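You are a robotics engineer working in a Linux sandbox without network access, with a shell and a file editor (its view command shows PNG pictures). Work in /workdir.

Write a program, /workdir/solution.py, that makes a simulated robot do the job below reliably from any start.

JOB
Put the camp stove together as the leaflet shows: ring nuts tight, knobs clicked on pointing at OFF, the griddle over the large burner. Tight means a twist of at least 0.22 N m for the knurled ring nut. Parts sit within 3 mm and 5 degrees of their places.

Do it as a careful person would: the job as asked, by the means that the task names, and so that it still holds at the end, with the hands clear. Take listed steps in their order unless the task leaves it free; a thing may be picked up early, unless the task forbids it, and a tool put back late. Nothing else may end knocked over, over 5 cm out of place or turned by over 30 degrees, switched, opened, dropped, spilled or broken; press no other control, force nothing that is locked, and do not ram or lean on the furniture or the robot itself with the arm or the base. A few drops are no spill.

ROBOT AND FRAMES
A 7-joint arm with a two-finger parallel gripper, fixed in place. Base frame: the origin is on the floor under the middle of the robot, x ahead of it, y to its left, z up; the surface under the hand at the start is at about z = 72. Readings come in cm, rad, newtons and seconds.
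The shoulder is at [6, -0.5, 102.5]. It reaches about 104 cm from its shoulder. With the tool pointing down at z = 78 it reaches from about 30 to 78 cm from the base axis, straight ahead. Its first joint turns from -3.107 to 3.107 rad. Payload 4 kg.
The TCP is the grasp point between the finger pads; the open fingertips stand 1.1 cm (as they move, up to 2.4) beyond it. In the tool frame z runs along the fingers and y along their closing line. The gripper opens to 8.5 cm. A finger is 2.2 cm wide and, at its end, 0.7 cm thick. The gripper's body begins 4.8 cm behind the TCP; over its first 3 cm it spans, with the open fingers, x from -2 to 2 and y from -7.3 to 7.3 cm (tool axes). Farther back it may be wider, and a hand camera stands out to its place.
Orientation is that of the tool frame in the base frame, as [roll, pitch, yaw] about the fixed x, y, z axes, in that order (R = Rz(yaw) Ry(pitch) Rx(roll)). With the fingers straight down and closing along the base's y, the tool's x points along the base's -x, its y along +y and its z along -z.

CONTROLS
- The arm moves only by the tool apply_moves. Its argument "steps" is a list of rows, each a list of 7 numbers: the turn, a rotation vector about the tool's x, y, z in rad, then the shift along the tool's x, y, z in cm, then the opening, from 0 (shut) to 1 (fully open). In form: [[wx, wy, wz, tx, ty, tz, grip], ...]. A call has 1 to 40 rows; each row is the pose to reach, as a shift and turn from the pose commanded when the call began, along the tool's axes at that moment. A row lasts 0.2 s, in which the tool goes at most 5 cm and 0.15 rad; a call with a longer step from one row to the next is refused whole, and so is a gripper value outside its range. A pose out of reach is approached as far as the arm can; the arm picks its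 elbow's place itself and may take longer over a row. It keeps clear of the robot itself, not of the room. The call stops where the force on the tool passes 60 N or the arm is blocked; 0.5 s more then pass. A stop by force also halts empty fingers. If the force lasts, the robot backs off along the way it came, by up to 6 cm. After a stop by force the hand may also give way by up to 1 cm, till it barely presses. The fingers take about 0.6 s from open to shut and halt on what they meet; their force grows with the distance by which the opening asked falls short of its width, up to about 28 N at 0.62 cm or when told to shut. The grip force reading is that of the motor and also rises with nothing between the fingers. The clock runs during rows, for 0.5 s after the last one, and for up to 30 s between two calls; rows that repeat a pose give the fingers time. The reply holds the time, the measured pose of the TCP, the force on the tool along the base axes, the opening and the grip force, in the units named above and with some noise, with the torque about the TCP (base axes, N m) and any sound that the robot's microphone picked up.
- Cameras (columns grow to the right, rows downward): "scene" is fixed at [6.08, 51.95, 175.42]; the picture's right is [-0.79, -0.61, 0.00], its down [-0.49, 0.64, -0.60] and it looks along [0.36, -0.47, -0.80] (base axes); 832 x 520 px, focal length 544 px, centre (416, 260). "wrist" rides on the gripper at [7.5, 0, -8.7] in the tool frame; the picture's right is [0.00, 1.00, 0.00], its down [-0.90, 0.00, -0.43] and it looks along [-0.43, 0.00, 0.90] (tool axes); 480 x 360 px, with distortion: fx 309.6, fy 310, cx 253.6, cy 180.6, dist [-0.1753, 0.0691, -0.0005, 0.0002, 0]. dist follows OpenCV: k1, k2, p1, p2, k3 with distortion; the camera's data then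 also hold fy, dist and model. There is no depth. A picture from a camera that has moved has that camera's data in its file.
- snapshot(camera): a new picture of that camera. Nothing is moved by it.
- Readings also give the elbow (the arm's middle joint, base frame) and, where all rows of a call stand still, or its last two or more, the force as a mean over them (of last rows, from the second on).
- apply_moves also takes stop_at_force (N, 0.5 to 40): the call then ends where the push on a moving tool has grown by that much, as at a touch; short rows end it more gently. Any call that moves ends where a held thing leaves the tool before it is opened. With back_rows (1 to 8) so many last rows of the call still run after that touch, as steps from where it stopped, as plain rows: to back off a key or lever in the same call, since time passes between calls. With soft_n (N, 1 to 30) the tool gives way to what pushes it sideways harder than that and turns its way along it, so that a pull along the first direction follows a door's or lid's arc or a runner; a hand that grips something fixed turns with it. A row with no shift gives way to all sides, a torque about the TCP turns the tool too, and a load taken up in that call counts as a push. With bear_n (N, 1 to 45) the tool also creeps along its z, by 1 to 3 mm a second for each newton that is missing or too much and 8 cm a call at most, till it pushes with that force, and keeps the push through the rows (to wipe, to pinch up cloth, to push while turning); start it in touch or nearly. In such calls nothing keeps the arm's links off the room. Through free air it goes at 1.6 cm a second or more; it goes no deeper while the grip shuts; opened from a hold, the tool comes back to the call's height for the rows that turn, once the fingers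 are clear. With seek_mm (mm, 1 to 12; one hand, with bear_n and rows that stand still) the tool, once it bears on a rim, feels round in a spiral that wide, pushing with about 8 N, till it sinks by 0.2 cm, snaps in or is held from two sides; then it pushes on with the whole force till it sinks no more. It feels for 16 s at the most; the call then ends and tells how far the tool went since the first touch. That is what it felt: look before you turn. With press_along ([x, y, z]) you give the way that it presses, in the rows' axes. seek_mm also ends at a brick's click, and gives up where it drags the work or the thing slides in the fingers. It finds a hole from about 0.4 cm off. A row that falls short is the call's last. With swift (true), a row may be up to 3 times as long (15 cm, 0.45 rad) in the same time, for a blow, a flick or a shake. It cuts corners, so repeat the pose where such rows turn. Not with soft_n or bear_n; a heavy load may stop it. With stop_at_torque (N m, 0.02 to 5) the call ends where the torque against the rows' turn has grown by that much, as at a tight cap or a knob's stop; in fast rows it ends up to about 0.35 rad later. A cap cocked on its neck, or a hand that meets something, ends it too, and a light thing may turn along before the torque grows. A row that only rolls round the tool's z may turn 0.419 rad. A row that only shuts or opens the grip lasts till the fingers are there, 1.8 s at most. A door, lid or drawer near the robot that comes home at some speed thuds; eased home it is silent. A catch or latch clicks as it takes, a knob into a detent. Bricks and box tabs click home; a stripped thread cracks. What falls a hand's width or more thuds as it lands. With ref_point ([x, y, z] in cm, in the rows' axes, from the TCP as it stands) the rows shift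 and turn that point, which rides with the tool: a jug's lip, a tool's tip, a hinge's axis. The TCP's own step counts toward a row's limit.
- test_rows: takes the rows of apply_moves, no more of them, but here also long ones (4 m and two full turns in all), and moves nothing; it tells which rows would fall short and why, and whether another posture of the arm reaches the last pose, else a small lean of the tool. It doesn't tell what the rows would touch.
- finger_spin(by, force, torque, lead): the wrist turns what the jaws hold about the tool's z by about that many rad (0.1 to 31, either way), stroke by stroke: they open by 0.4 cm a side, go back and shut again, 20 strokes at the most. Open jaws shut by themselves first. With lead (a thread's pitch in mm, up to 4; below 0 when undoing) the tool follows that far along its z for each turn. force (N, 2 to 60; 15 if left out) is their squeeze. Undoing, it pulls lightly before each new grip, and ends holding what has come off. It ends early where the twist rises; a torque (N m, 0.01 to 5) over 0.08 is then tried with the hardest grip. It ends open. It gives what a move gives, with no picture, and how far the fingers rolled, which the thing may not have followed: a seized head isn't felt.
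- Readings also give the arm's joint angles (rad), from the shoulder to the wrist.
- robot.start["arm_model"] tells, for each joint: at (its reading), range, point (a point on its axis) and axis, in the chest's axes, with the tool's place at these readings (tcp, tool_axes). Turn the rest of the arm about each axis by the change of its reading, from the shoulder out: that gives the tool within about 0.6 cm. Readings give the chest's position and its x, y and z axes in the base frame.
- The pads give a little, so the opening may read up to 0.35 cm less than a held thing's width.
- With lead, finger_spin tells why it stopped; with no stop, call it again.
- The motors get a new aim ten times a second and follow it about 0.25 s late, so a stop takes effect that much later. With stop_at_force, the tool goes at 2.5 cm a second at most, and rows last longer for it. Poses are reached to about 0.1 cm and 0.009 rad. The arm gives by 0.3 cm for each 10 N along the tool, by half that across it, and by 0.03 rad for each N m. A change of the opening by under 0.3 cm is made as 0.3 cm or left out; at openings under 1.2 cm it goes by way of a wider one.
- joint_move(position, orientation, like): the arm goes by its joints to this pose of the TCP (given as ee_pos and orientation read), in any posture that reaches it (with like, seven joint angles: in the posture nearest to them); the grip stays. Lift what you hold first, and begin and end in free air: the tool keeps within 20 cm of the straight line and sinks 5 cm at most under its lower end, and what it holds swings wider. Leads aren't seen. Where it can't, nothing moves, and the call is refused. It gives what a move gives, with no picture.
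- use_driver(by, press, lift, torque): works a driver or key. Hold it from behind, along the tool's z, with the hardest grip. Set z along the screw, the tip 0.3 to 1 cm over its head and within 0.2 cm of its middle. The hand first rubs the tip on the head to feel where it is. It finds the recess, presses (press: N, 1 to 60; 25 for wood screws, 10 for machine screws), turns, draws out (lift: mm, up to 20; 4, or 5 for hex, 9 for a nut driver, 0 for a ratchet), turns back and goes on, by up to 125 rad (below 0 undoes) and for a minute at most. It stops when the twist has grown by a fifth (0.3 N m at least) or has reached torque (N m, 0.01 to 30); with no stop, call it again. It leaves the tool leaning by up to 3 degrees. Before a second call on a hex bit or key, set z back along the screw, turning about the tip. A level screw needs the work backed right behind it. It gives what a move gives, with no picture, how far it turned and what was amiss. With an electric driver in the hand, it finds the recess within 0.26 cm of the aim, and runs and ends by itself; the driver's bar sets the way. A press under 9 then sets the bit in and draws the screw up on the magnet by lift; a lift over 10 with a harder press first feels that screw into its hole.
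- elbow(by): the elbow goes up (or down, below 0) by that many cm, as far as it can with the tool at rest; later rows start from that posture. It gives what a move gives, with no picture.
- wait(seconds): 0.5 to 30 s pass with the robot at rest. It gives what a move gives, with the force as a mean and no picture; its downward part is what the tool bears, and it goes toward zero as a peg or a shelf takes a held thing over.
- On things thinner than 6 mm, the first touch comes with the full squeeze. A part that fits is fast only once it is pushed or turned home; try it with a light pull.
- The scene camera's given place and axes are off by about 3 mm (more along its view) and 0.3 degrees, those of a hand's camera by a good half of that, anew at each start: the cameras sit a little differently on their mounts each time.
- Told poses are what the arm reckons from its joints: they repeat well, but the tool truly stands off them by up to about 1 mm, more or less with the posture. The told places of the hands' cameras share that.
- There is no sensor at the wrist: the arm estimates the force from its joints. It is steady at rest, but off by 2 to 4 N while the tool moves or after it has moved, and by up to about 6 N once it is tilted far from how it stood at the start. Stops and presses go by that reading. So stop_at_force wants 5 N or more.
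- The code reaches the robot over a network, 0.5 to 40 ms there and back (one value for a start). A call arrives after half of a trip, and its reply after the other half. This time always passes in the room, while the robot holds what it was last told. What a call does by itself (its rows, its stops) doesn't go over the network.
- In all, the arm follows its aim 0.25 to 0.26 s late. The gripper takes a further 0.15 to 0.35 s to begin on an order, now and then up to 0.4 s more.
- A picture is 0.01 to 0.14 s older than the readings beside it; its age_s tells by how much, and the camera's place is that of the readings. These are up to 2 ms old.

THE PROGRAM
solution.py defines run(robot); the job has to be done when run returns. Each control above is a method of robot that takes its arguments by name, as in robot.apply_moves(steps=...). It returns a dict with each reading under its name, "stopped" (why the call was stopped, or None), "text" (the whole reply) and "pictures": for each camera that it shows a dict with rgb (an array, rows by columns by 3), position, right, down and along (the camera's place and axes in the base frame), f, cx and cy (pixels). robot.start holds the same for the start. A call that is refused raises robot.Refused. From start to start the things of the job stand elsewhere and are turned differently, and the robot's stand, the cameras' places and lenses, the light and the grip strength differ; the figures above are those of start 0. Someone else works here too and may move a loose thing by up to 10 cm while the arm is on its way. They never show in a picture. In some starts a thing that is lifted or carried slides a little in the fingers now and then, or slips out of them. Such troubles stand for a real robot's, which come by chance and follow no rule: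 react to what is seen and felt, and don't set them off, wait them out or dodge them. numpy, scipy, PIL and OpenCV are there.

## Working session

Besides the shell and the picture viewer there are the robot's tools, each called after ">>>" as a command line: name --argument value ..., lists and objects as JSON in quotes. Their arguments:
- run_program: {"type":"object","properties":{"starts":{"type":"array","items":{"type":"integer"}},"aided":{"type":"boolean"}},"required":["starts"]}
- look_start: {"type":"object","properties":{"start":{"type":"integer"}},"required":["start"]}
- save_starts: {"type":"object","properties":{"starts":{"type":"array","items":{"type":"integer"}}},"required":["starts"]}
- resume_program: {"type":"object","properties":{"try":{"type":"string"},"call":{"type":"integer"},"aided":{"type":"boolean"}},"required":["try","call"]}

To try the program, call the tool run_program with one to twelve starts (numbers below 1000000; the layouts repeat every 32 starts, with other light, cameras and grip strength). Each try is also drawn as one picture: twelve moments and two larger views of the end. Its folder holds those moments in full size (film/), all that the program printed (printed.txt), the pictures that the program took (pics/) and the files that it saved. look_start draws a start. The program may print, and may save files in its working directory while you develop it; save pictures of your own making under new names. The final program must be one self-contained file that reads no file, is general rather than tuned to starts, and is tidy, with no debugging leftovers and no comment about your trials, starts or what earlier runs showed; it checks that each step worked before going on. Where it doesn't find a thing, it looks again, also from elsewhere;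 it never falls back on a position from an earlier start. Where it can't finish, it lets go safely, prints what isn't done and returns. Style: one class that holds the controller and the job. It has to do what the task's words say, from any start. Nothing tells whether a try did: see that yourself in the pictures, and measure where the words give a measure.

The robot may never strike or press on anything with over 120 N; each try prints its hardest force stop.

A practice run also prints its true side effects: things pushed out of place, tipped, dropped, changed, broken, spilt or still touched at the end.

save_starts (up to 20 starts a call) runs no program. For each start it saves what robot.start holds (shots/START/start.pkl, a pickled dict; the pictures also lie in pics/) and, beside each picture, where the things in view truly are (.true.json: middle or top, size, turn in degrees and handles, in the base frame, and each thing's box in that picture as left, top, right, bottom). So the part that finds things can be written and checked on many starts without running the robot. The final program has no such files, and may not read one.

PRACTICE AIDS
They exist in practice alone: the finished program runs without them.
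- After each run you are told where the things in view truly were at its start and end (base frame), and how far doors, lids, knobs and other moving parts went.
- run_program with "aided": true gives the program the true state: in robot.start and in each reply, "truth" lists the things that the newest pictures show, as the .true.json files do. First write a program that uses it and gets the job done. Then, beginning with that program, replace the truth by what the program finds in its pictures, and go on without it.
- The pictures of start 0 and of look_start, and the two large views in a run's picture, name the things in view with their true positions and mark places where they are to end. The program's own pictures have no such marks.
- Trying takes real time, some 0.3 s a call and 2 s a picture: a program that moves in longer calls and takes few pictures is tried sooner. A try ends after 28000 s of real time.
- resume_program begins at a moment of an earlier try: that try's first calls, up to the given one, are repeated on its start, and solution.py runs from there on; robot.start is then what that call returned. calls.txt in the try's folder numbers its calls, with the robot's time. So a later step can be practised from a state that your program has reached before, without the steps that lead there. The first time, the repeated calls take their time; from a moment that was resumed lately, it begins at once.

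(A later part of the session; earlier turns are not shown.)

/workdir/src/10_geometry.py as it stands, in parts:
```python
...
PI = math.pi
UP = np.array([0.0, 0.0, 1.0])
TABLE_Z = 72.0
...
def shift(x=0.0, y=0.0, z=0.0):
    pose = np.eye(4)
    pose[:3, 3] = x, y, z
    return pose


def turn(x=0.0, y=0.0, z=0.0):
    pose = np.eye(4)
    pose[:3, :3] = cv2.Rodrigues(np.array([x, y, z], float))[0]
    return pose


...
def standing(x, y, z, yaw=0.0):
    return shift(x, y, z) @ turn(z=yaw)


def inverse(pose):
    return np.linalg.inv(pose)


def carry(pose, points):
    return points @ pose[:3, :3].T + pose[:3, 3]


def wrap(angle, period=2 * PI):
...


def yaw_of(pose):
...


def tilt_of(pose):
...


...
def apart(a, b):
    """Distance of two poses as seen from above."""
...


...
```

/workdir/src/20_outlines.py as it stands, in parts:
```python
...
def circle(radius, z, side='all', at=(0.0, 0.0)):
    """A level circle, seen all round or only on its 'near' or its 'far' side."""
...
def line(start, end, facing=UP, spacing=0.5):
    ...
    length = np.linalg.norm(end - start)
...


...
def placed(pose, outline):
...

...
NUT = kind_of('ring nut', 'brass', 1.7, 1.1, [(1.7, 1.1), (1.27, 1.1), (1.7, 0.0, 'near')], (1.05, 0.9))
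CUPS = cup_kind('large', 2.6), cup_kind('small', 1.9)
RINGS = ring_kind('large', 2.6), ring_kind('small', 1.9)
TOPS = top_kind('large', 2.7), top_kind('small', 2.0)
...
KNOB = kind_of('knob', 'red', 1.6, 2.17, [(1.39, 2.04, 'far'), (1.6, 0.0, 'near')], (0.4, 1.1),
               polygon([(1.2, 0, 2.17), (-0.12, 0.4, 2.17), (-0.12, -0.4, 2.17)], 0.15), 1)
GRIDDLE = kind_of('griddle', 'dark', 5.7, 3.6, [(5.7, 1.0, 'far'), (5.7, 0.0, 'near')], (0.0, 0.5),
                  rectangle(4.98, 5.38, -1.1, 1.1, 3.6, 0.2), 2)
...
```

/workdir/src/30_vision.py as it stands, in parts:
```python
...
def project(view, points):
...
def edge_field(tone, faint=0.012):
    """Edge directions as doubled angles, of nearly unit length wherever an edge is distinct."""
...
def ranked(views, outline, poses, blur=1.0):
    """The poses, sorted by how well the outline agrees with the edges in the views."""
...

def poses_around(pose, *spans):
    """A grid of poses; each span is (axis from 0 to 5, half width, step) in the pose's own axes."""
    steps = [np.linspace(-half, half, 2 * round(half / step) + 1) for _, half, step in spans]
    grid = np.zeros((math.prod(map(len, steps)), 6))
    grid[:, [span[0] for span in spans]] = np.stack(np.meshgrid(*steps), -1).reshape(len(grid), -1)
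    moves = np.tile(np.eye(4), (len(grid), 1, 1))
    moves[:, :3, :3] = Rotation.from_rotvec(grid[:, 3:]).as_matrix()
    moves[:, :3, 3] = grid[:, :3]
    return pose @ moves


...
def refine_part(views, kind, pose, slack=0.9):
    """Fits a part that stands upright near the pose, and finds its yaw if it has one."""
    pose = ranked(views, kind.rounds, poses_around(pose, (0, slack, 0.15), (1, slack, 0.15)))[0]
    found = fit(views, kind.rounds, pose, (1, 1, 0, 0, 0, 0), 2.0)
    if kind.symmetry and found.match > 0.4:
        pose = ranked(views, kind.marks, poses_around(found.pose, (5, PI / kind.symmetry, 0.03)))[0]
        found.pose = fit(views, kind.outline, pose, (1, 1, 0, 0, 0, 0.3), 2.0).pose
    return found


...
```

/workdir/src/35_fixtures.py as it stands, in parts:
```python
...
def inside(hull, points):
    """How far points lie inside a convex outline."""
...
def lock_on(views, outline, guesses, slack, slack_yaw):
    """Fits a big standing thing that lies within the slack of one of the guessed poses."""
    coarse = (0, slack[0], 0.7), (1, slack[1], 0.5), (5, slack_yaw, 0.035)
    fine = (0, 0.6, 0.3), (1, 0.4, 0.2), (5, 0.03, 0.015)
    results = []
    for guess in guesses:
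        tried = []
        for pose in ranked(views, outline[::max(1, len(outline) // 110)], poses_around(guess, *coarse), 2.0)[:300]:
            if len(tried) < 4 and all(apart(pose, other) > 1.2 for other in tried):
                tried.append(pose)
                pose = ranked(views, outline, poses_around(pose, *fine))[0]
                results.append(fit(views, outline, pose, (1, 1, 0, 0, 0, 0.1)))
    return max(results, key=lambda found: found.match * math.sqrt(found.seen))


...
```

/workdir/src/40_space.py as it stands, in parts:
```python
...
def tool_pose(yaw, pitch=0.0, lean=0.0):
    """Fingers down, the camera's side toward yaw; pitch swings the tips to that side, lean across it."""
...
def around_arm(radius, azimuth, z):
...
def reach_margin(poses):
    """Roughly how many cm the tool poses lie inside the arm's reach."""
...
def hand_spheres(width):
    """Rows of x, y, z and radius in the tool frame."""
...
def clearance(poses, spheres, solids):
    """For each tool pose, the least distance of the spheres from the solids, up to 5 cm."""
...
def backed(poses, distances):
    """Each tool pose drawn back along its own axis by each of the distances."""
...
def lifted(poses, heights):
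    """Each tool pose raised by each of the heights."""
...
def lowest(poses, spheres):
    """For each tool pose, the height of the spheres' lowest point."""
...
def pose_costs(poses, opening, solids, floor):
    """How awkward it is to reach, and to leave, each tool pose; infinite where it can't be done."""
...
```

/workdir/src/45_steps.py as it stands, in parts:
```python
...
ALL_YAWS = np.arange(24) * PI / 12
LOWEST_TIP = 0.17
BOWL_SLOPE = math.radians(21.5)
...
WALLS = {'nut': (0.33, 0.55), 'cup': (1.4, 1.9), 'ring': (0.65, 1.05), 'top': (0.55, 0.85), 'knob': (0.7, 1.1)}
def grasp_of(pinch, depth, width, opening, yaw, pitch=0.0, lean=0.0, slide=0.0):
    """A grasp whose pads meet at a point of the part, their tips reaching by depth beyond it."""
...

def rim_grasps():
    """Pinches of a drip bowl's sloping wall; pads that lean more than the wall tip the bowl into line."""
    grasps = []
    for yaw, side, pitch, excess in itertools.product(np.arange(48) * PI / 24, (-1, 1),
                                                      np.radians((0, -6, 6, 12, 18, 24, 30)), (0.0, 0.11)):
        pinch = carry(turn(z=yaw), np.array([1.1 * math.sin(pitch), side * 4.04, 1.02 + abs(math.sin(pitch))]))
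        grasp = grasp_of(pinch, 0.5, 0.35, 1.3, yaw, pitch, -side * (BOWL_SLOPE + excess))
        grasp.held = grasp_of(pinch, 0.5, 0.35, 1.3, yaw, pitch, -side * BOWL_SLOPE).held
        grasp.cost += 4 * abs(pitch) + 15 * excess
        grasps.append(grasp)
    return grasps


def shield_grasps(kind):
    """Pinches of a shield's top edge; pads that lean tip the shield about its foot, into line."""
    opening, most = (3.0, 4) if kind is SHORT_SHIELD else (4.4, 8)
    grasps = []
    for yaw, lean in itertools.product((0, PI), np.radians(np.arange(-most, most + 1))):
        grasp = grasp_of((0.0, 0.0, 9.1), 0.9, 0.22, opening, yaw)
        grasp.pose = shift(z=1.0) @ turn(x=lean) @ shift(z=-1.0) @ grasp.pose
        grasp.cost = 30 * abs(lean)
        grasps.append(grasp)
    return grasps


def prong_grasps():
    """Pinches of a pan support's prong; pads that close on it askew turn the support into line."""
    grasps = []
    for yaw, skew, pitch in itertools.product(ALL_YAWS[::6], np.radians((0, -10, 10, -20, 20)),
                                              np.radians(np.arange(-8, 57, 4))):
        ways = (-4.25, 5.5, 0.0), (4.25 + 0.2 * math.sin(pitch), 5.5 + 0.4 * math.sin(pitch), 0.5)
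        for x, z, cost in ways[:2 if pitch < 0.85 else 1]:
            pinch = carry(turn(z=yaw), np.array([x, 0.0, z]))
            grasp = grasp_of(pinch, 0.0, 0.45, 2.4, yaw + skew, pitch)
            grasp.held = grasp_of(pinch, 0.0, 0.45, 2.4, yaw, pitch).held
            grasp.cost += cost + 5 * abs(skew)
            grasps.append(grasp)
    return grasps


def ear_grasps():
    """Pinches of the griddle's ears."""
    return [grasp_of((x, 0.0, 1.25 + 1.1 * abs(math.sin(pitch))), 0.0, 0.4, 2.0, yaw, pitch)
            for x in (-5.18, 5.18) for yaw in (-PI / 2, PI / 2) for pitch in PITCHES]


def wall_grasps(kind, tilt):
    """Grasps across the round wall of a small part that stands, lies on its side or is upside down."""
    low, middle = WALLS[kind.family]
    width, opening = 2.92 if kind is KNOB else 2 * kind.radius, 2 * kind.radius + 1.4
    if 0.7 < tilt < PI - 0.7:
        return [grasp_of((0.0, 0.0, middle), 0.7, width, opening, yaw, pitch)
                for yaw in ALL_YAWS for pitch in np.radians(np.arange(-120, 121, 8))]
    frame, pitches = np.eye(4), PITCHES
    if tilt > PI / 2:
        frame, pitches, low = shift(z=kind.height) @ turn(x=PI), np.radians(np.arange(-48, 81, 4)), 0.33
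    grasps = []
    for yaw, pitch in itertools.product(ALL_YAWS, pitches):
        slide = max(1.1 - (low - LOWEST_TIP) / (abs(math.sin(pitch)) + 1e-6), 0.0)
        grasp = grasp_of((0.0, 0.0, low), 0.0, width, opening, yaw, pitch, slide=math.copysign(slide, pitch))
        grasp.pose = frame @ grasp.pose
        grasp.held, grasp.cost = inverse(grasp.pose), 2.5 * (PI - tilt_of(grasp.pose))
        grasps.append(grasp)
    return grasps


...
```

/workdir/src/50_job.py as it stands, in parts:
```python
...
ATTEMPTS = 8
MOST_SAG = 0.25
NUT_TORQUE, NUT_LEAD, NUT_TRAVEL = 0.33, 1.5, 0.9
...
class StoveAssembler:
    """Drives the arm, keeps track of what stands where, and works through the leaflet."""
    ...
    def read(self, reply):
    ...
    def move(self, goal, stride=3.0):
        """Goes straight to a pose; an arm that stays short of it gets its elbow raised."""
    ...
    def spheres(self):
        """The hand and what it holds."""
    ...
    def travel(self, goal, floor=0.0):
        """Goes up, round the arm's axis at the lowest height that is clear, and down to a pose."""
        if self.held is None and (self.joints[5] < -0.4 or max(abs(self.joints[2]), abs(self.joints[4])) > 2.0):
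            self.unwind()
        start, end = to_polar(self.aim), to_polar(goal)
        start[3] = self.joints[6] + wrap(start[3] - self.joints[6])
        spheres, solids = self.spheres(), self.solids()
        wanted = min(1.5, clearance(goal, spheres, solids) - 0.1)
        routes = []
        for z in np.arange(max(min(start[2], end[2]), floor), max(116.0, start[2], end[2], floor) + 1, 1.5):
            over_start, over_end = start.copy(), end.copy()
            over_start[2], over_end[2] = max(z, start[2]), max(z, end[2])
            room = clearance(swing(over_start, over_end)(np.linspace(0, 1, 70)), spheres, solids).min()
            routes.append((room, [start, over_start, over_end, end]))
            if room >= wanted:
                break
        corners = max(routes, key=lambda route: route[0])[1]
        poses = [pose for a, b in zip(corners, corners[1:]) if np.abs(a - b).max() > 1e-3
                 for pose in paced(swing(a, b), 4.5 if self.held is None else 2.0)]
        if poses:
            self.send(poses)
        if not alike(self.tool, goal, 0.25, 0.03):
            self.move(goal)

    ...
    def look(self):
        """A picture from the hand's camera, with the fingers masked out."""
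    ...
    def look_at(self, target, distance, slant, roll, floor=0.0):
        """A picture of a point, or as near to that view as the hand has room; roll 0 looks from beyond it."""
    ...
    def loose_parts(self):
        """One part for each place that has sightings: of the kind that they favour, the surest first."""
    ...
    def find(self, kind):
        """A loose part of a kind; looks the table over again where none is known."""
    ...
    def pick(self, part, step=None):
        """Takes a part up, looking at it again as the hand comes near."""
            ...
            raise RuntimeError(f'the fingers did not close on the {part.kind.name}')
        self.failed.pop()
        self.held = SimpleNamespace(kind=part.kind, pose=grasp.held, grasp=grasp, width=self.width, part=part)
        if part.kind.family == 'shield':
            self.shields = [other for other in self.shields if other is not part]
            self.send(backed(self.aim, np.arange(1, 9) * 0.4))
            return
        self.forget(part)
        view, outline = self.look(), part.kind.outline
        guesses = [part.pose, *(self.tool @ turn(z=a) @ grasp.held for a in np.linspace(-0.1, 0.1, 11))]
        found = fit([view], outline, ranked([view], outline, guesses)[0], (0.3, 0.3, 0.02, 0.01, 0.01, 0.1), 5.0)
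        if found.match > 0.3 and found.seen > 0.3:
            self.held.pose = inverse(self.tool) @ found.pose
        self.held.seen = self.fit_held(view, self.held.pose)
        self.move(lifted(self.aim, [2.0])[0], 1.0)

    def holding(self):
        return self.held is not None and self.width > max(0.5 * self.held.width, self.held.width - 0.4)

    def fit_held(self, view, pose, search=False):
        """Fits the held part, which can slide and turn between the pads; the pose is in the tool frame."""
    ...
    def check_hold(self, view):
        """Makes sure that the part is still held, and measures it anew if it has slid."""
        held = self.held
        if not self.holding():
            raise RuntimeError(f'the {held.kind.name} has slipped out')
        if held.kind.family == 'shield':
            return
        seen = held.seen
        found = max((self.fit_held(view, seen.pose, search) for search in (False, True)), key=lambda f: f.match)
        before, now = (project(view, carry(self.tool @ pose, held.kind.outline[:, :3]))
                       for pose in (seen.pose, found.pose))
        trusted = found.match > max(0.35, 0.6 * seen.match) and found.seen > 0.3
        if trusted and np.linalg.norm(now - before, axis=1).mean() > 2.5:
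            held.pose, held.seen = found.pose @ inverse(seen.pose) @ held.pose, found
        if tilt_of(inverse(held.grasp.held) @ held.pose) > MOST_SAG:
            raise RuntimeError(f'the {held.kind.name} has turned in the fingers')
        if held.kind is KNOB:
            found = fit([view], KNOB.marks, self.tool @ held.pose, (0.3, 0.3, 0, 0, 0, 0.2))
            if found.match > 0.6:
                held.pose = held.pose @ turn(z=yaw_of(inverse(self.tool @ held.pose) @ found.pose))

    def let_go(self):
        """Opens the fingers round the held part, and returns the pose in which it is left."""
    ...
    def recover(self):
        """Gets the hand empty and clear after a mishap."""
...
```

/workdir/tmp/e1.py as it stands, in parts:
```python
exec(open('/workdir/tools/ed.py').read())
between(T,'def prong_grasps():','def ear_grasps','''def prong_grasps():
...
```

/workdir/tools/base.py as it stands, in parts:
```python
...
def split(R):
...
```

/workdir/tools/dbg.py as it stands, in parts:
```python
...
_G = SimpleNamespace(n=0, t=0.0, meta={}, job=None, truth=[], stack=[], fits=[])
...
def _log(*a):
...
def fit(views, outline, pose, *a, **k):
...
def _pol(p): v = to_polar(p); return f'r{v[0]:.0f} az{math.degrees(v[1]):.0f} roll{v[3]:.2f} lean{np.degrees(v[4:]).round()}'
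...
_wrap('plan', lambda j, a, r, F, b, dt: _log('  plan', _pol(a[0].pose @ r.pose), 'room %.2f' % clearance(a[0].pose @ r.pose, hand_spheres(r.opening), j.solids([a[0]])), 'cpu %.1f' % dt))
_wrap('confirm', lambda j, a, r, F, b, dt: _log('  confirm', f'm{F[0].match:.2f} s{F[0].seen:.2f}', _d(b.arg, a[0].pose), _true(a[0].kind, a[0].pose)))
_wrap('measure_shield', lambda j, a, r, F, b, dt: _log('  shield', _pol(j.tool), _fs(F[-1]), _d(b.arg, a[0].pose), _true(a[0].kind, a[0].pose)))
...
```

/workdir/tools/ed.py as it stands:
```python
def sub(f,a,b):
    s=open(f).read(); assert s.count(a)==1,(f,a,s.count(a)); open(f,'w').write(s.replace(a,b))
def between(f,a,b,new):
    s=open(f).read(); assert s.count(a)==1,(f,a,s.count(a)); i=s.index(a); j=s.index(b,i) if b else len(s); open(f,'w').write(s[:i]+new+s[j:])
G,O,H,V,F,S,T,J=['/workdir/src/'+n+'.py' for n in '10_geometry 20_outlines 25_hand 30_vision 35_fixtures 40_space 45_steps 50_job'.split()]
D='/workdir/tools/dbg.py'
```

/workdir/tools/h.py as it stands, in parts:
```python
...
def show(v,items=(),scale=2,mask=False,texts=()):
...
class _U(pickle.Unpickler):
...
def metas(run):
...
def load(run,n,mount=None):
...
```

View /workdir/tmp/a.png

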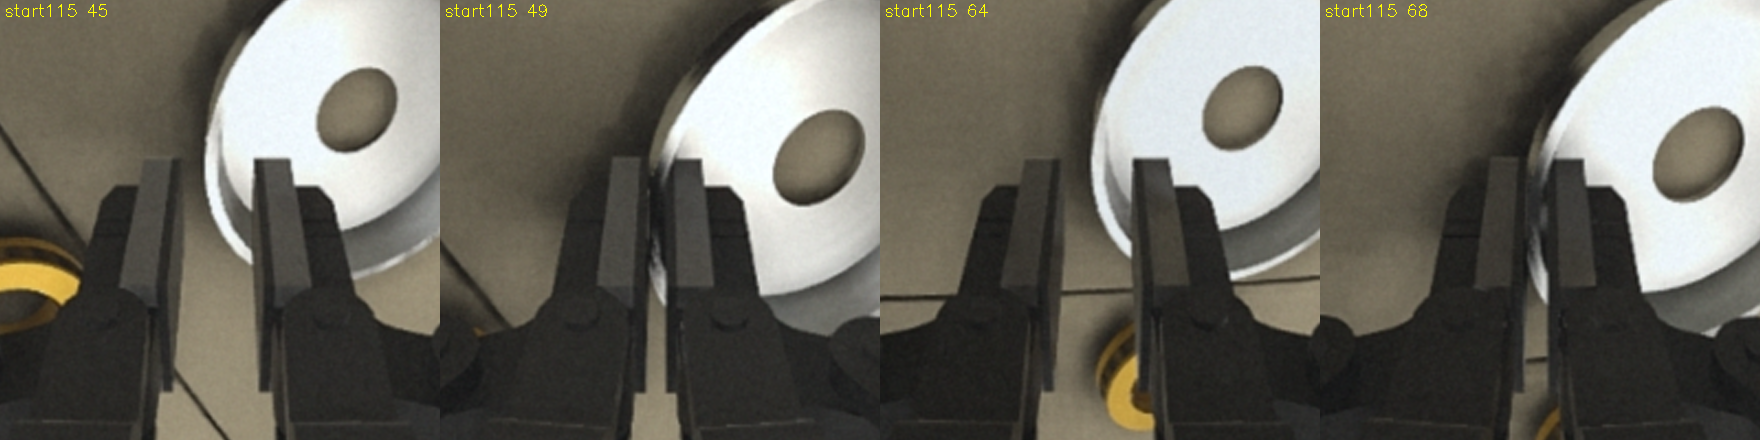

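```bash
cd /workdir; cat > tmp/e2.py <<'E'
exec(open('/workdir/tools/ed.py').read())
between(T,'def prong_grasps():','def ear_grasps','''def prong_grasps():
    """Pinches of a pan support's prong: across its head, or by its flat sides, between which it sags."""
    grasps = []
    for yaw, pitch in itertools.product(ALL_YAWS[::6], np.radians(np.arange(-8, 57, 4))):
        pinch = carry(turn(z=yaw), np.array([-4.13, 0.0, 5.9]))
        grasps += [tip_grasp(pinch, 0.1, 2.05, 3.4, yaw + side, pitch) for side in (-PI / 2, PI / 2)]
        for skew in np.radians((0, -10, 10, -20, 20)):
            grasp = grasp_of(pinch - 0.4 * UP, 0.0, 0.45, 3.4, yaw + skew, pitch)
            grasp.held = grasp_of(pinch - 0.4 * UP, 0.0, 0.45, 3.4, yaw, pitch).held
            grasp.cost += 2.0 + 5 * abs(skew)
            grasps.append(grasp)
    return grasps


''')
sub(T,'''def rim_grasps():''','''def tip_grasp(pinch, spare, width, opening, yaw, pitch):
    """A grasp whose fingertips end at a point of the part, their lower corners at most spare below it."""
    slide = max(1.1 - spare / (abs(math.sin(pitch)) + 1e-6), 0.0)
    return grasp_of(pinch, 0.0, width, opening, yaw, pitch, slide=math.copysign(slide, pitch))


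def rim_grasps():''')
sub(T,'''        slide = max(1.1 - (low - LOWEST_TIP) / (abs(math.sin(pitch)) + 1e-6), 0.0)
        grasp = grasp_of((0.0, 0.0, low), 0.0, width, opening, yaw, pitch, slide=math.copysign(slide, pitch))
''','''        grasp = tip_grasp((0.0, 0.0, low), low - LOWEST_TIP, width, opening, yaw, pitch)
''')
between(T,'def rim_grasps():','def shield_grasps','''def rim_grasps():
    """Pinches of a drip bowl's sloping wall; pads that lean otherwise than the wall tip the bowl into line."""
    grasps = []
    for yaw, side, pitch, excess in itertools.product(
            np.arange(48) * PI / 24, (-1, 1), np.radians((0, -6, 6, 12, 18, 24, 30)), (0.0, 0.11, -0.11, -0.2)):
        pinch = carry(turn(z=yaw), np.array([1.1 * math.sin(pitch), side * 4.04, 1.02 + abs(math.sin(pitch))]))
        grasp = grasp_of(pinch, 0.5, 0.35, 1.3, yaw, pitch, -side * (BOWL_SLOPE + excess))
        grasp.held = grasp_of(pinch, 0.5, 0.35, 1.3, yaw, pitch, -side * BOWL_SLOPE).held
        grasp.cost += 4 * abs(pitch) + 15 * abs(excess)
        grasps.append(grasp)
    return grasps


''')
sub(O,"[(5.7, 1.0, 'far'), (5.7, 0.0, 'near')]","[(5.7, 1.0)]")
between(J,'''        view, outline = self.look(), part.kind.outline
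        guesses''','''    def holding(self):''','''        self.lift()

    def lift(self):
        """Takes the held part off its support and measures how it sits between the pads."""
        held, outline = self.held, self.held.kind.outline
        if tilt_of(held.part.pose) > 0.05 or tilt_of(held.grasp.pose @ held.grasp.held) > 0.05:
            self.move(lifted(self.aim, [3.0])[0], 1.0)
            held.seen = self.fit_held(self.look(), held.pose, True)
            held.pose = held.seen.pose if held.seen.match > 0.4 else held.pose
            return
        view = self.look()
        guesses = [held.part.pose, *(self.tool @ turn(z=a) @ held.pose for a in np.linspace(-0.1, 0.1, 11))]
        found = fit([view], outline, ranked([view], outline, guesses)[0], (0.3, 0.3, 0.02, 0.01, 0.01, 0.1), 5.0)
        if found.match > 0.3 and found.seen > 0.15:
            held.pose = inverse(self.tool) @ found.pose
        held.seen = self.fit_held(view, held.pose)
        self.move(lifted(self.aim, [2.0])[0], 1.0)

''')
sub(J,"0.6 * seen.match) and found.seen > 0.3","0.6 * seen.match) and found.seen > 0.15")
sub(J,"MOST_SAG = 0.25","MOST_SAG = 0.35")
E
python3 tmp/e2.py; time python3 tools/t10.py
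cat > tmp/g1.py <<'E'
exec(open('/workdir/tools/h.py').read())
for run in ['020_start123','020_start115','018_start36','018_start32','018_start51','018_start40','018_start57']:
    out=[]
    for n,m in metas(run).items():
        if not m['state']: continue
        if m['where']!='pick': continue
        j=_U(_io.BytesIO(m['state'])).load()
        if len(j['fitted'])!=14 or j['held'] is not None: continue
        v=load(run,n); p=[p for p in v.job.loose_parts() if p.kind is GRIDDLE]
        if not p: continue
        f=refine_part([v],GRIDDLE,p[0].pose); t=[t for t in m['truth'] if 'griddle' in t['name']]
        print(run,n,'m%.2f s%.2f'%(f.match,f.seen),f.pose[:2,3],round(math.degrees(wrap(yaw_of(f.pose),PI)),1),t and (t[0]['centre'],t[0]['yaw']))
E
python3 tmp/g1.py
```

```text
4 pan support r81 roll -0.8 [ -0. -28.] cost grasp 1.2 pick 3.6 place 0.0
4 pan support r89 roll -0.4 [ -0. -40.] cost grasp 1.7 pick 0.1 place 0.5
4 long wind shield r74 roll 1.5 [-5. -0.] cost grasp 2.6 pick 0.5 place 0.1
8 drip bowl r79 roll -0.1 [ 21. -12.] cost grasp 1.4 pick 1.8 place 0.0
11 drip bowl r78 roll -0.4 [21. -6.] cost grasp 0.7 pick 1.1 place 0.0
19 drip bowl r83 roll -0.1 [-20. -25.] cost grasp 2.7 pick 0.3 place 0.2
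25 long wind shield r74 roll -1.4 [ 5. -0.] cost grasp 2.6 pick 0.4 place 0.1
27 short wind shield r53 roll -1.6 [-0. -0.] cost grasp 0.0 pick 1.0 place 0.0
020_start123 372 m0.40 s0.91 [40.8  29.59] -10.7 []
020_start123 374 m0.44 s0.78 [40.79 29.62] -15.9 []
020_start115 349 m0.68 s0.92 [57.96 34.81] -74.3 []
020_start115 351 m0.57 s0.91 [57.99 34.78] -74.3 []
020_start115 353 m0.28 s0.81 [58.23 35.06] -74.3 []
018_start36 469 m0.64 s0.92 [26.67 65.84] -27.8 ([26.7, 65.9, 73.8], 62.0)
018_start36 471 m0.56 s0.77 [26.68 65.86] -28.0 ([26.7, 65.9, 73.8], 62.0)
018_start36 488 m0.31 s0.92 [32.17 62.18] -21.0 ([32.1, 61.8, 73.8], 69.0)
018_start36 490 m0.62 s0.78 [32.1  61.78] -21.4 ([32.1, 61.8, 73.8], 69.0)
018_start32 1123 m0.23 s0.88 [48.   23.38] -39.5 ([47.3, 23.8, 73.8], -134.0)
018_start32 1152 m0.73 s0.91 [47.15 23.82] -44.4 ([47.3, 23.8, 73.8], -134.0)
018_start32 1154 m0.64 s0.91 [47.14 23.87] -44.1 ([47.3, 23.8, 73.8], -134.0)
018_start32 1156 m0.44 s0.78 [47.57 23.9 ] -69.1 ([47.3, 23.8, 73.8], -134.0)
018_start51 868 m0.57 s0.91 [57.91 34.72] -74.3 ([57.9, 34.7, 73.8], 15.0)
018_start51 871 m0.57 s0.91 [57.9  34.74] -74.3 ([57.9, 34.7, 73.8], 15.0)
018_start51 873 m0.41 s0.80 [58.16 35.09] -81.6 ([57.9, 34.7, 73.8], 15.0)
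018_start40 880 m0.59 s0.91 [15.38 57.49] 20.2 ([15.3, 57.5, 73.8], 110.0)
018_start40 882 m0.60 s0.78 [15.39 57.49] 20.3 ([15.3, 57.5, 73.8], 110.0)
018_start57 1064 m0.69 s0.91 [17.48 60.52] 54.6 ([17.5, 60.6, 73.8], -35.0)
018_start57 1066 m0.70 s0.77 [17.48 60.53] 54.6 ([17.5, 60.6, 73.8], -35.0)
real	2m30.490s
user	2m32.649s
sys	0m2.735s
```

```bash
cd /workdir; cat > tmp/g2.py <<'E'
exec(open('/workdir/tools/h.py').read())
ims=[]
for run,n,t,y in [('020_start123',372,(40.8,29.3),-11),('020_start123',374,(40.8,29.3),-11),('020_start115',353,(57.92,34.72),-74.5),('018_start36',488,(32.1,61.8),-21)]:
    v=load(run,n); P=standing(*t,72,math.radians(y))
    f=fit([v],GRIDDLE.outline,P,(1,1,0,0,0,.1),2.0); print(f.match,f.pose[:2,3])
    u=project(v,P[:3,3]).astype(int)
    im=show(v,[placed(P,GRIDDLE.outline),placed(P,circle(5.7,0,'near'))[::2]],2.0); im=cv2.copyMakeBorder(im,*[300]*4,0)
    e=edge_field(v.tone); e=cv2.resize(np.uint8(np.linalg.norm(e,axis=2)*255),None,fx=2,fy=2); e=cv2.copyMakeBorder(cv2.cvtColor(e,8),*[300]*4,0)
    ims.append(np.vstack([x[2*u[1]+40:2*u[1]+500,2*u[0]+60:2*u[0]+520] for x in (im,e)]))
cv2.imwrite('tmp/a.png',np.hstack(ims))
E
python3 tmp/g2.py
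```

```text
0.6836123061783366 [40.95 29.21]
0.5994800528677394 [40.94 29.22]
0.5505162373603079 [58.   34.81]
0.7075099363796559 [32.13 61.78]
```

View /workdir/tmp/a.png

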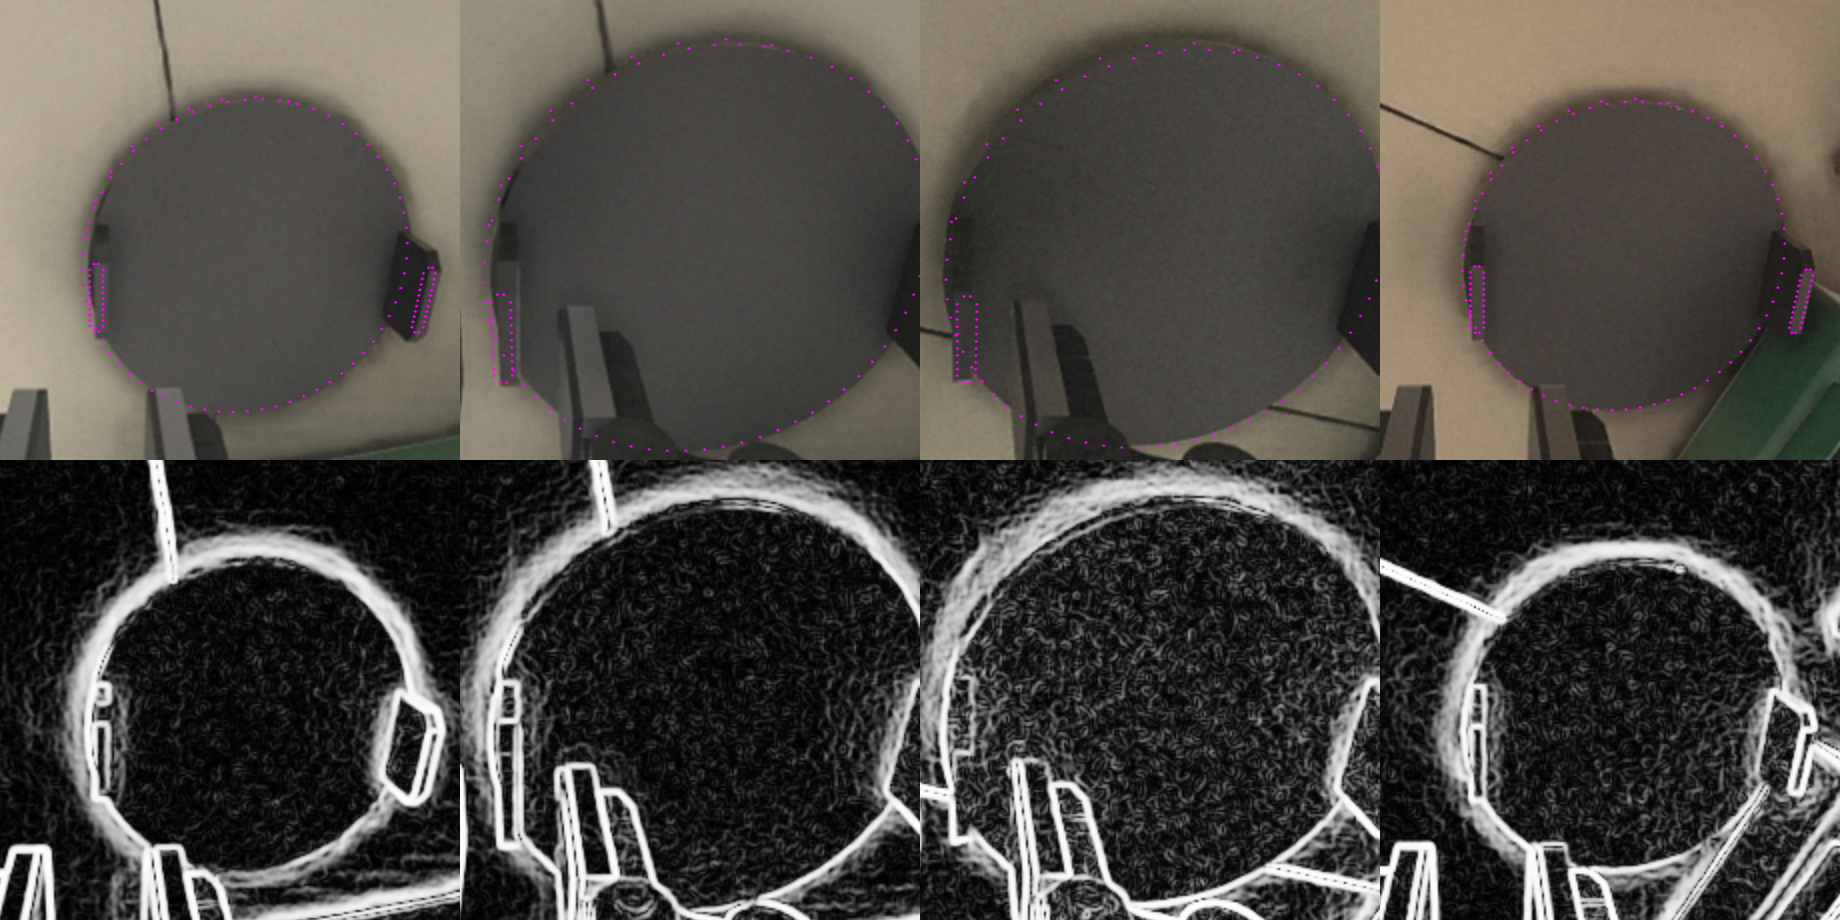

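```bash
cd /workdir; cat > tmp/e3.py <<'E'
exec(open('/workdir/tools/ed.py').read())
sub(V,'''def poses_around(pose''','''def distinct(poses, distance, count):
    """The first few of the poses that lie apart from each other."""
    chosen = []
    for pose in poses[:300]:
        if len(chosen) < count and all(apart(pose, other) > distance for other in chosen):
            chosen.append(pose)
    return chosen


def poses_around(pose''')
sub(V,'''    pose = ranked(views, kind.rounds, poses_around(pose, (0, slack, 0.15), (1, slack, 0.15)))[0]
    found = fit(views, kind.rounds, pose, (1, 1, 0, 0, 0, 0), 2.0)
''','''    poses = ranked(views, kind.rounds, poses_around(pose, (0, slack, 0.15), (1, slack, 0.15)))
    found = max((fit(views, kind.rounds, start, (1, 1, 0, 0, 0, 0), 2.0)
                 for start in (pose, *distinct(poses, 0.28, 3))), key=lambda found: found.match)
''')
between(F,'''        tried = []
''','''    return max(results''','''        poses = ranked(views, outline[::max(1, len(outline) // 110)], poses_around(guess, *coarse), 2.0)
        for pose in distinct(poses, 1.2, 4):
            pose = ranked(views, outline, poses_around(pose, *fine))[0]
            results.append(fit(views, outline, pose, (1, 1, 0, 0, 0, 0.1)))
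''')
sub(D,"f'm{F[0].match:.2f} s{F[0].seen:.2f}'","f'm{max(f.match for f in F[:4]):.2f} s{F[0].seen:.2f}'")
E
python3 tmp/e3.py; python3 tmp/g1.py
```

```text
020_start123 372 m0.53 s0.91 [40.95 29.22] -11.5 []
020_start123 374 m0.61 s0.75 [40.94 29.23] -11.8 []
020_start115 349 m0.68 s0.92 [57.96 34.81] -74.3 []
020_start115 351 m0.57 s0.91 [57.99 34.78] -74.3 []
020_start115 353 m0.54 s0.78 [58.   34.82] -74.3 []
018_start36 469 m0.64 s0.92 [26.67 65.84] -27.8 ([26.7, 65.9, 73.8], 62.0)
018_start36 471 m0.56 s0.77 [26.68 65.86] -28.0 ([26.7, 65.9, 73.8], 62.0)
018_start36 488 m0.58 s0.92 [32.13 61.77] -21.0 ([32.1, 61.8, 73.8], 69.0)
018_start36 490 m0.62 s0.78 [32.1  61.78] -21.4 ([32.1, 61.8, 73.8], 69.0)
018_start32 1123 m0.23 s0.88 [48.   23.38] -39.5 ([47.3, 23.8, 73.8], -134.0)
018_start32 1152 m0.73 s0.91 [47.15 23.82] -44.4 ([47.3, 23.8, 73.8], -134.0)
018_start32 1154 m0.64 s0.91 [47.14 23.87] -44.1 ([47.3, 23.8, 73.8], -134.0)
018_start32 1156 m0.52 s0.75 [47.13 23.84] -44.7 ([47.3, 23.8, 73.8], -134.0)
018_start51 868 m0.57 s0.91 [57.91 34.72] -74.3 ([57.9, 34.7, 73.8], 15.0)
018_start51 871 m0.57 s0.91 [57.9  34.74] -74.3 ([57.9, 34.7, 73.8], 15.0)
018_start51 873 m0.53 s0.77 [57.89 34.66] -74.1 ([57.9, 34.7, 73.8], 15.0)
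018_start40 880 m0.59 s0.91 [15.38 57.49] 20.2 ([15.3, 57.5, 73.8], 110.0)
018_start40 882 m0.60 s0.78 [15.39 57.49] 20.3 ([15.3, 57.5, 73.8], 110.0)
018_start57 1064 m0.70 s0.91 [17.48 60.52] 54.6 ([17.5, 60.6, 73.8], -35.0)
018_start57 1066 m0.70 s0.77 [17.48 60.53] 54.6 ([17.5, 60.6, 73.8], -35.0)
```

```bash
cd /workdir; python3 - <<'E'
exec(open('/workdir/tools/ed.py').read())
sub(J,'''        spheres, solids = self.spheres(), self.solids()
        for index in np.argsort(costs):
            if reach_margin(poses[index]) >= 0 and clearance(poses[index], spheres, solids) > 2:
''','''        spheres, solids = self.spheres(), self.solids()
        usable = (reach_margin(poses) >= 0) & (lowest(poses, spheres) > TABLE_Z + 2)
        for index in np.argsort(costs):
            if usable[index] and clearance(poses[index], spheres, solids) > 2:
''')
E
cat > tools/x_flip.py <<'E'

def _fp2(self, step):
    global grasps_for
    normal = grasps_for
    for kind, total in ((CUPS[0], 170), (CUPS[1], 90), (RINGS[0], 170), (RINGS[1], 90), (TOPS[0], 170), (TOPS[1], 90), (KNOB, 170), (KNOB, 90), (NUT, 170), (NUT, 90)):
        try:
            self.failed = []; self.lost = None
            part = self.find(kind)
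            if total > 100:
                self.opening = 8.5
                self.look_at(carry(part.pose, UP * 0.7), 15.0, 1.1, PI / 2); _log('PROFILE', kind.name, part.pose[:2, 3])
            low = WALLS[kind.family][0]; w = 2.92 if kind is KNOB else 2 * kind.radius
            G = []
            for yaw, p in itertools.product(ALL_YAWS, np.radians(np.arange(30, 75, 5) if total > 100 else (35, 45))):
                g = tip_grasp((0, 0, low), low - LOWEST_TIP, w, 2 * kind.radius + 1.4, yaw, p); g.cost = -4 * p; g.p = p; G.append(g)
            grasps_for = lambda part: G
            self.pick(part); g = self.held.grasp
            self.move(lifted(self.aim, [8.0])[0], 2.0); self.look()
            solids = self.solids(); best = None
            spots = [shift(*around_arm(r, a, TABLE_Z)) for r in np.arange(48, 73, 4) for a in np.arange(-1.3, 1.31, 0.08)]
            spots = [s for s in spots if inside(self.table, s[:3, 3]) > 10 and clearance(s, np.array([[0, 0, 1, 6.0]]), solids) > 3]
            for back in np.radians(np.arange(min(total - math.degrees(g.p), 75), 20, -5)):
                P = np.array([s @ tool_pose(y, -back) for s in spots for y in ALL_YAWS])
                mid = carry(self.held.pose, UP * kind.height / 2)
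                sp = np.vstack([hand_spheres(g.opening), [[*mid, kind.radius]]])
                P[:, 2, 3] += TABLE_Z + 0.4 - lowest(P, sp)
                c = pose_costs(P, g.opening, solids, TABLE_Z) + [0.02 * apart(p, self.tool) for p in P] + 0.5 * np.maximum(4 - reach_margin(P), 0)
                if c.min() < 3.5: best = P[c.argmin()]; break
            _log('FLIP', kind.name, 'pitch', round(math.degrees(g.p)), 'back', round(math.degrees(back)), _pol(best))
            self.travel(lifted(best, [5.0])[0]); self.look(); self.move(best, 1.0)
            place = self.let_go()[:3, 3]; self.move(backed(self.aim, [7.0])[0], 2.0)
            self.opening = 8.5
            for slant, roll in ((0.0, 0.0), (0.5, -1.6), (0.5, 1.6), (0.4, PI)):
                self.look_at(np.r_[place[:2], TABLE_Z + 1], 26.0, slant, roll)
            key = {'ring nut': 'nut'}.get(kind.name, kind.name)
            t = min((t for t in _G.truth if key in t['name']), key=lambda t: np.hypot(*(np.array(t['centre'][:2]) - place[:2])), default=None)
            _log('DATA', kind.name, place, t and (t['centre'], t['tilt'], t['yaw']))
            if t: self.fitted.append(SimpleNamespace(kind=CUPS[0], pose=shift(*t['centre'][:2], 72)))
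        except (RuntimeError, TypeError) as e:
            _log('FAILED', kind.name, e); self.recover()
StoveAssembler.fit_part = _fp2
E
X=tools/x_flip.py python3 tools/build.py resume 020_start115 2 1
```

```text
resume at call 114
```

>>> resume_program --try "020_start115" --call 114 --aided true

```text
start 115: the program ran to its end; ended at 319 s after 65 calls; force stops 0; side effects: stove mixer0 on the floor; stove crown0 is still touched; picture: runs/021_start115/film.png
truly, at the start (base frame, cm): camp stove body middle [59.6, 10.0, 75.9], turned -89.0 degrees; drip bowl middle [88.0, 13.7, 72.7], turned -69.0 degrees; large burner cup middle [43.5, 11.8, 73.2], turned -37.0 degrees; large flame ring middle [48.1, -17.5, 72.7], turned 23.0 degrees; large burner top middle [50.1, 58.2, 72.6], turned -154.0 degrees; pan support middle [84.7, 33.7, 75.3], turned -101.0 degrees; drip bowl middle [75.4, -24.5, 72.7], turned -15.0 degrees; small burner cup middle [60.2, -17.9, 73.2], turned -75.0 degrees; small flame ring middle [66.0, -24.0, 72.7], turned -90.0 degrees; small burner top middle [49.7, -26.0, 72.6], turned -165.0 degrees; pan support middle [73.4, 53.7, 75.3], turned 101.0 degrees; short wind shield middle [74.2, 10.5, 78.0], turned -90.0 degrees; short wind shield middle [74.1, -4.3, 78.0], turned -90.0 degrees; long wind shield middle [78.4, 3.1, 78.0], turned -90.0 degrees; pitta griddle middle [57.9, 34.7, 73.8], turned 15.0 degrees; knurled ring nut middle [45.0, -4.2, 72.5], turned -107.0 degrees
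truly, at the end (base frame, cm): camp stove body middle [59.6, 10.0, 75.9], turned -89.0 degrees; drip bowl middle [60.6, 2.8, 77.7], turned -99.0 degrees; large flame ring middle [48.1, -17.5, 82.7], turned 23.0 degrees; large burner top middle [50.1, 58.2, 72.6], turned -154.0 degrees; pan support middle [84.7, 33.7, 75.3], turned -101.0 degrees; drip bowl middle [60.5, 17.2, 77.7], turned 32.0 degrees; small flame ring middle [66.0, -24.0, 72.7], turned -90.0 degrees; small burner top middle [49.7, -26.0, 72.6], turned -165.0 degrees; pan support middle [73.4, 53.7, 75.3], turned 101.0 degrees; short wind shield middle [74.2, 10.5, 78.0], turned -90.0 degrees; short wind shield middle [74.1, -4.3, 78.0], turned -90.0 degrees; long wind shield middle [78.4, 3.1, 78.0], turned -90.0 degrees; pitta griddle middle [57.9, 34.7, 73.8], turned 15.0 degrees; knurled ring nut middle [45.0, -4.2, 72.5], turned -107.0 degrees; control knob middle [62.0, -34.8, 73.1], turned 66.0 degrees; knurled ring nut middle [66.6, -9.0, 72.5], turned -105.0 degrees
179 s4 CRASH ^^^^^^
IndexError: too many indices for array: array is 1-dimensional, but 3 were indexed

fitted 4, 1 notes
```

```bash
cd /workdir; grep -E "FLIP|DATA|PROFILE|FAILED|HEARD|MISHAP|picked|File" runs/021_start115/log.txt | cut -c1-200; python3 - <<'E'
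exec(open('/workdir/tools/h.py').read())
print([(n,m['where']) for n,m in metas('021_start115').items()])
E
```

```text
[ 116  202.2] PROFILE large burner cup [43.67 11.84]
[ 125  217.1]   picked w 5.21 [0.9, 0.9] vs plan [0.03 0.06 0.  ] [-0.4  0.8  0.4] free [-0.    0.02  0.02] [ 0.2 -0.   0.2]
[ 127  219.0] FLIP large burner cup pitch 70 back 75 r60 az-42 roll-1.62 lean[-0. 75.]
[ 134  244.7] HEARD thud, thud, thud look_at/unwind
[ 142  259.0] DATA large burner cup [ 52.36 -38.52  81.28] ([61.6, -70.8, 1.9], 56, 5.0)
[ 151  270.7]   picked w 3.79 [0.77, 0.82] vs plan [ 0.   -0.01  0.04] [ 0.2 -0.3 -0.1] free [0.01 0.03 0.06] [ 1.  -0.3  0.2]
[ 153  272.6] FLIP small burner cup pitch 45 back 45 r60 az-42 roll-1.35 lean[-0. 45.]
[ 166  300.0] DATA small burner cup [ 51.75 -37.88  74.26] ([52.1, -36.1, 73.2], 0, 107.0)
[ 168  303.1] PROFILE large flame ring [ 48.22 -17.42]
[ 177  317.4]   picked w 5.11 [0.85, 0.86] vs plan [ 0.05  0.04 -0.  ] [ 0.4 -0.1  0.1] free [-0.01 -0.02  0.06] [-0.2 -0.  -0.1]
  File "solution.py", line 1664, in run
  File "solution.py", line 1544, in run
  File "solution.py", line 1694, in _fp2
[(116, 'look_at'), (118, 'pick'), (120, 'pick'), (124, 'pick'), (127, ''), (129, ''), (136, 'look_at'), (138, 'look_at'), (140, 'look_at'), (142, 'look_at'), (144, 'pick'), (146, 'pick'), (150, 'pick'), (153, ''), (155, ''), (160, 'look_at'), (162, 'look_at'), (164, 'look_at'), (166, 'look_at'), (168, 'look_at'), (170, 'pick'), (172, 'pick'), (176, 'pick'), (179, '')]
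```

```bash
cd /workdir; O=0 python3 tools/z.py 4 1.6 140 021_start115:116,168,120,124@253,190 021_start115:129,155,162,172@253,200
```

```text
(no output)
```

View /workdir/tmp/a.png

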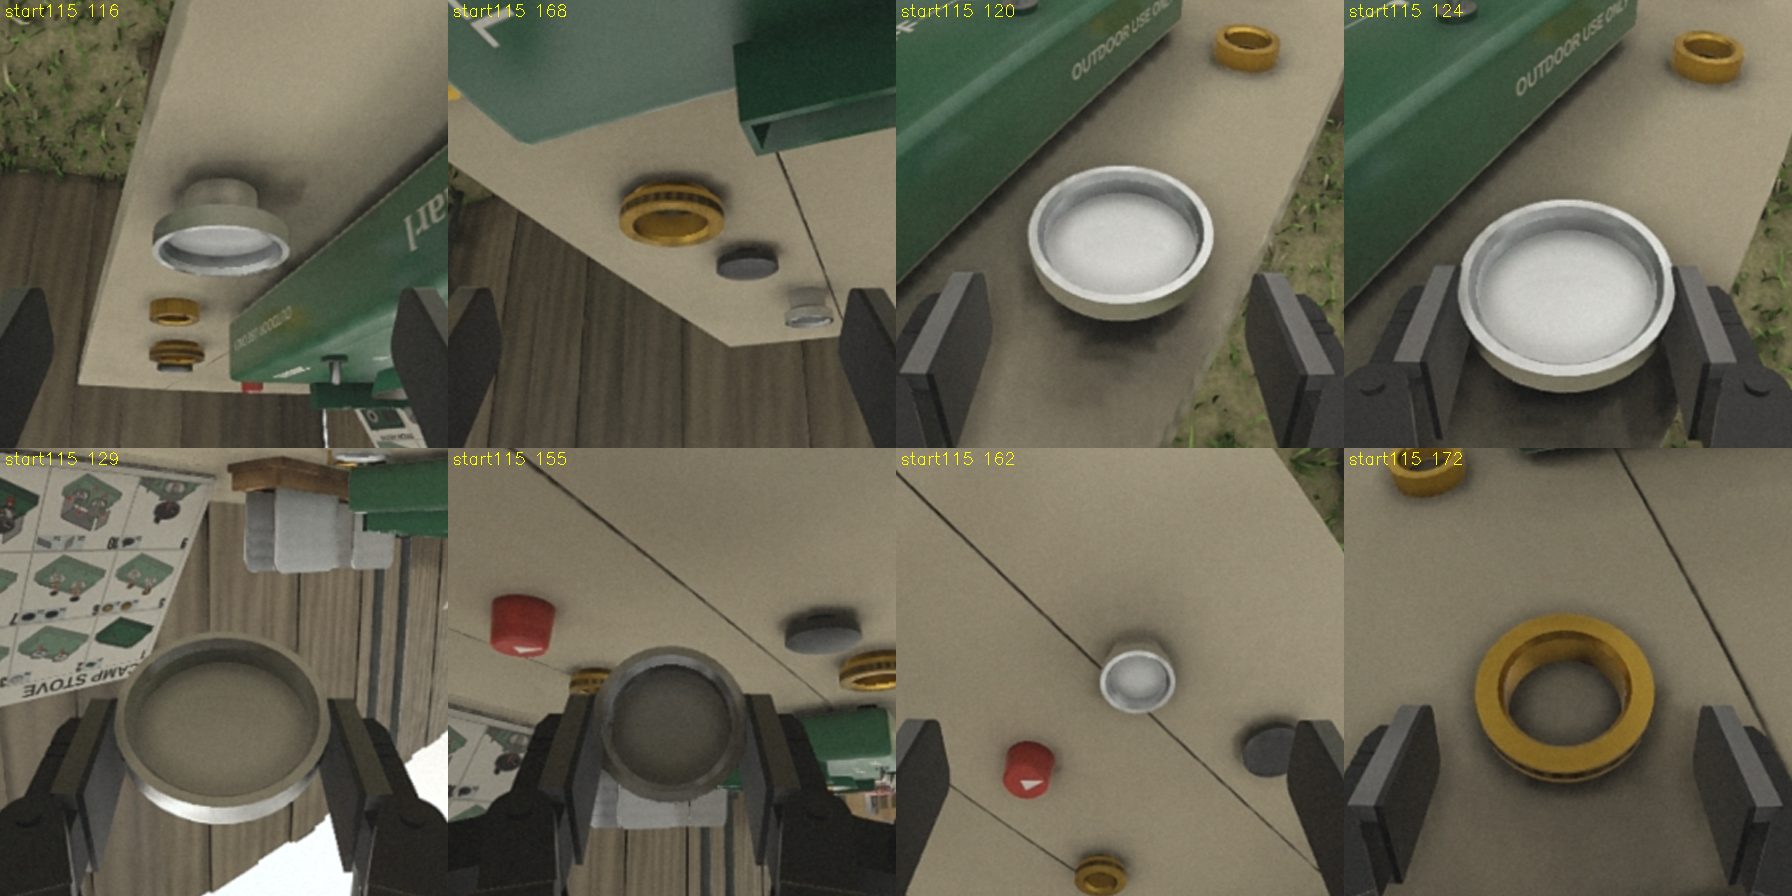

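```bash
cd /workdir; python3 tools/build.py dbg; cat > tools/s.py <<'E'
# s.py RUNPREFIX : summary of mishaps and of the key numbers
import sys,glob,re
for d in sorted(glob.glob(f'/workdir/runs/{sys.argv[1]}*')):
    L=open(d+'/log.txt').read().split('\n'); print('==',d.split('/')[-1],L[-2][:60]); step=''; k=0
    for l in L:
        if 'STEP' in l: step=l.split('STEP')[1].strip()
        if any(w in l for w in ('MISHAP','SLIP','thud','crack','CRASH','REFUSED','stray')) and 'was stopped: stopped in row' not in l or ('STOP a' in l and 'left the tool' not in l):
            k+=1
            if k<int(sys.argv[2] if sys.argv[2:] else 8): print('  ',step,l[:190])
E
```

```text
(no output)
```

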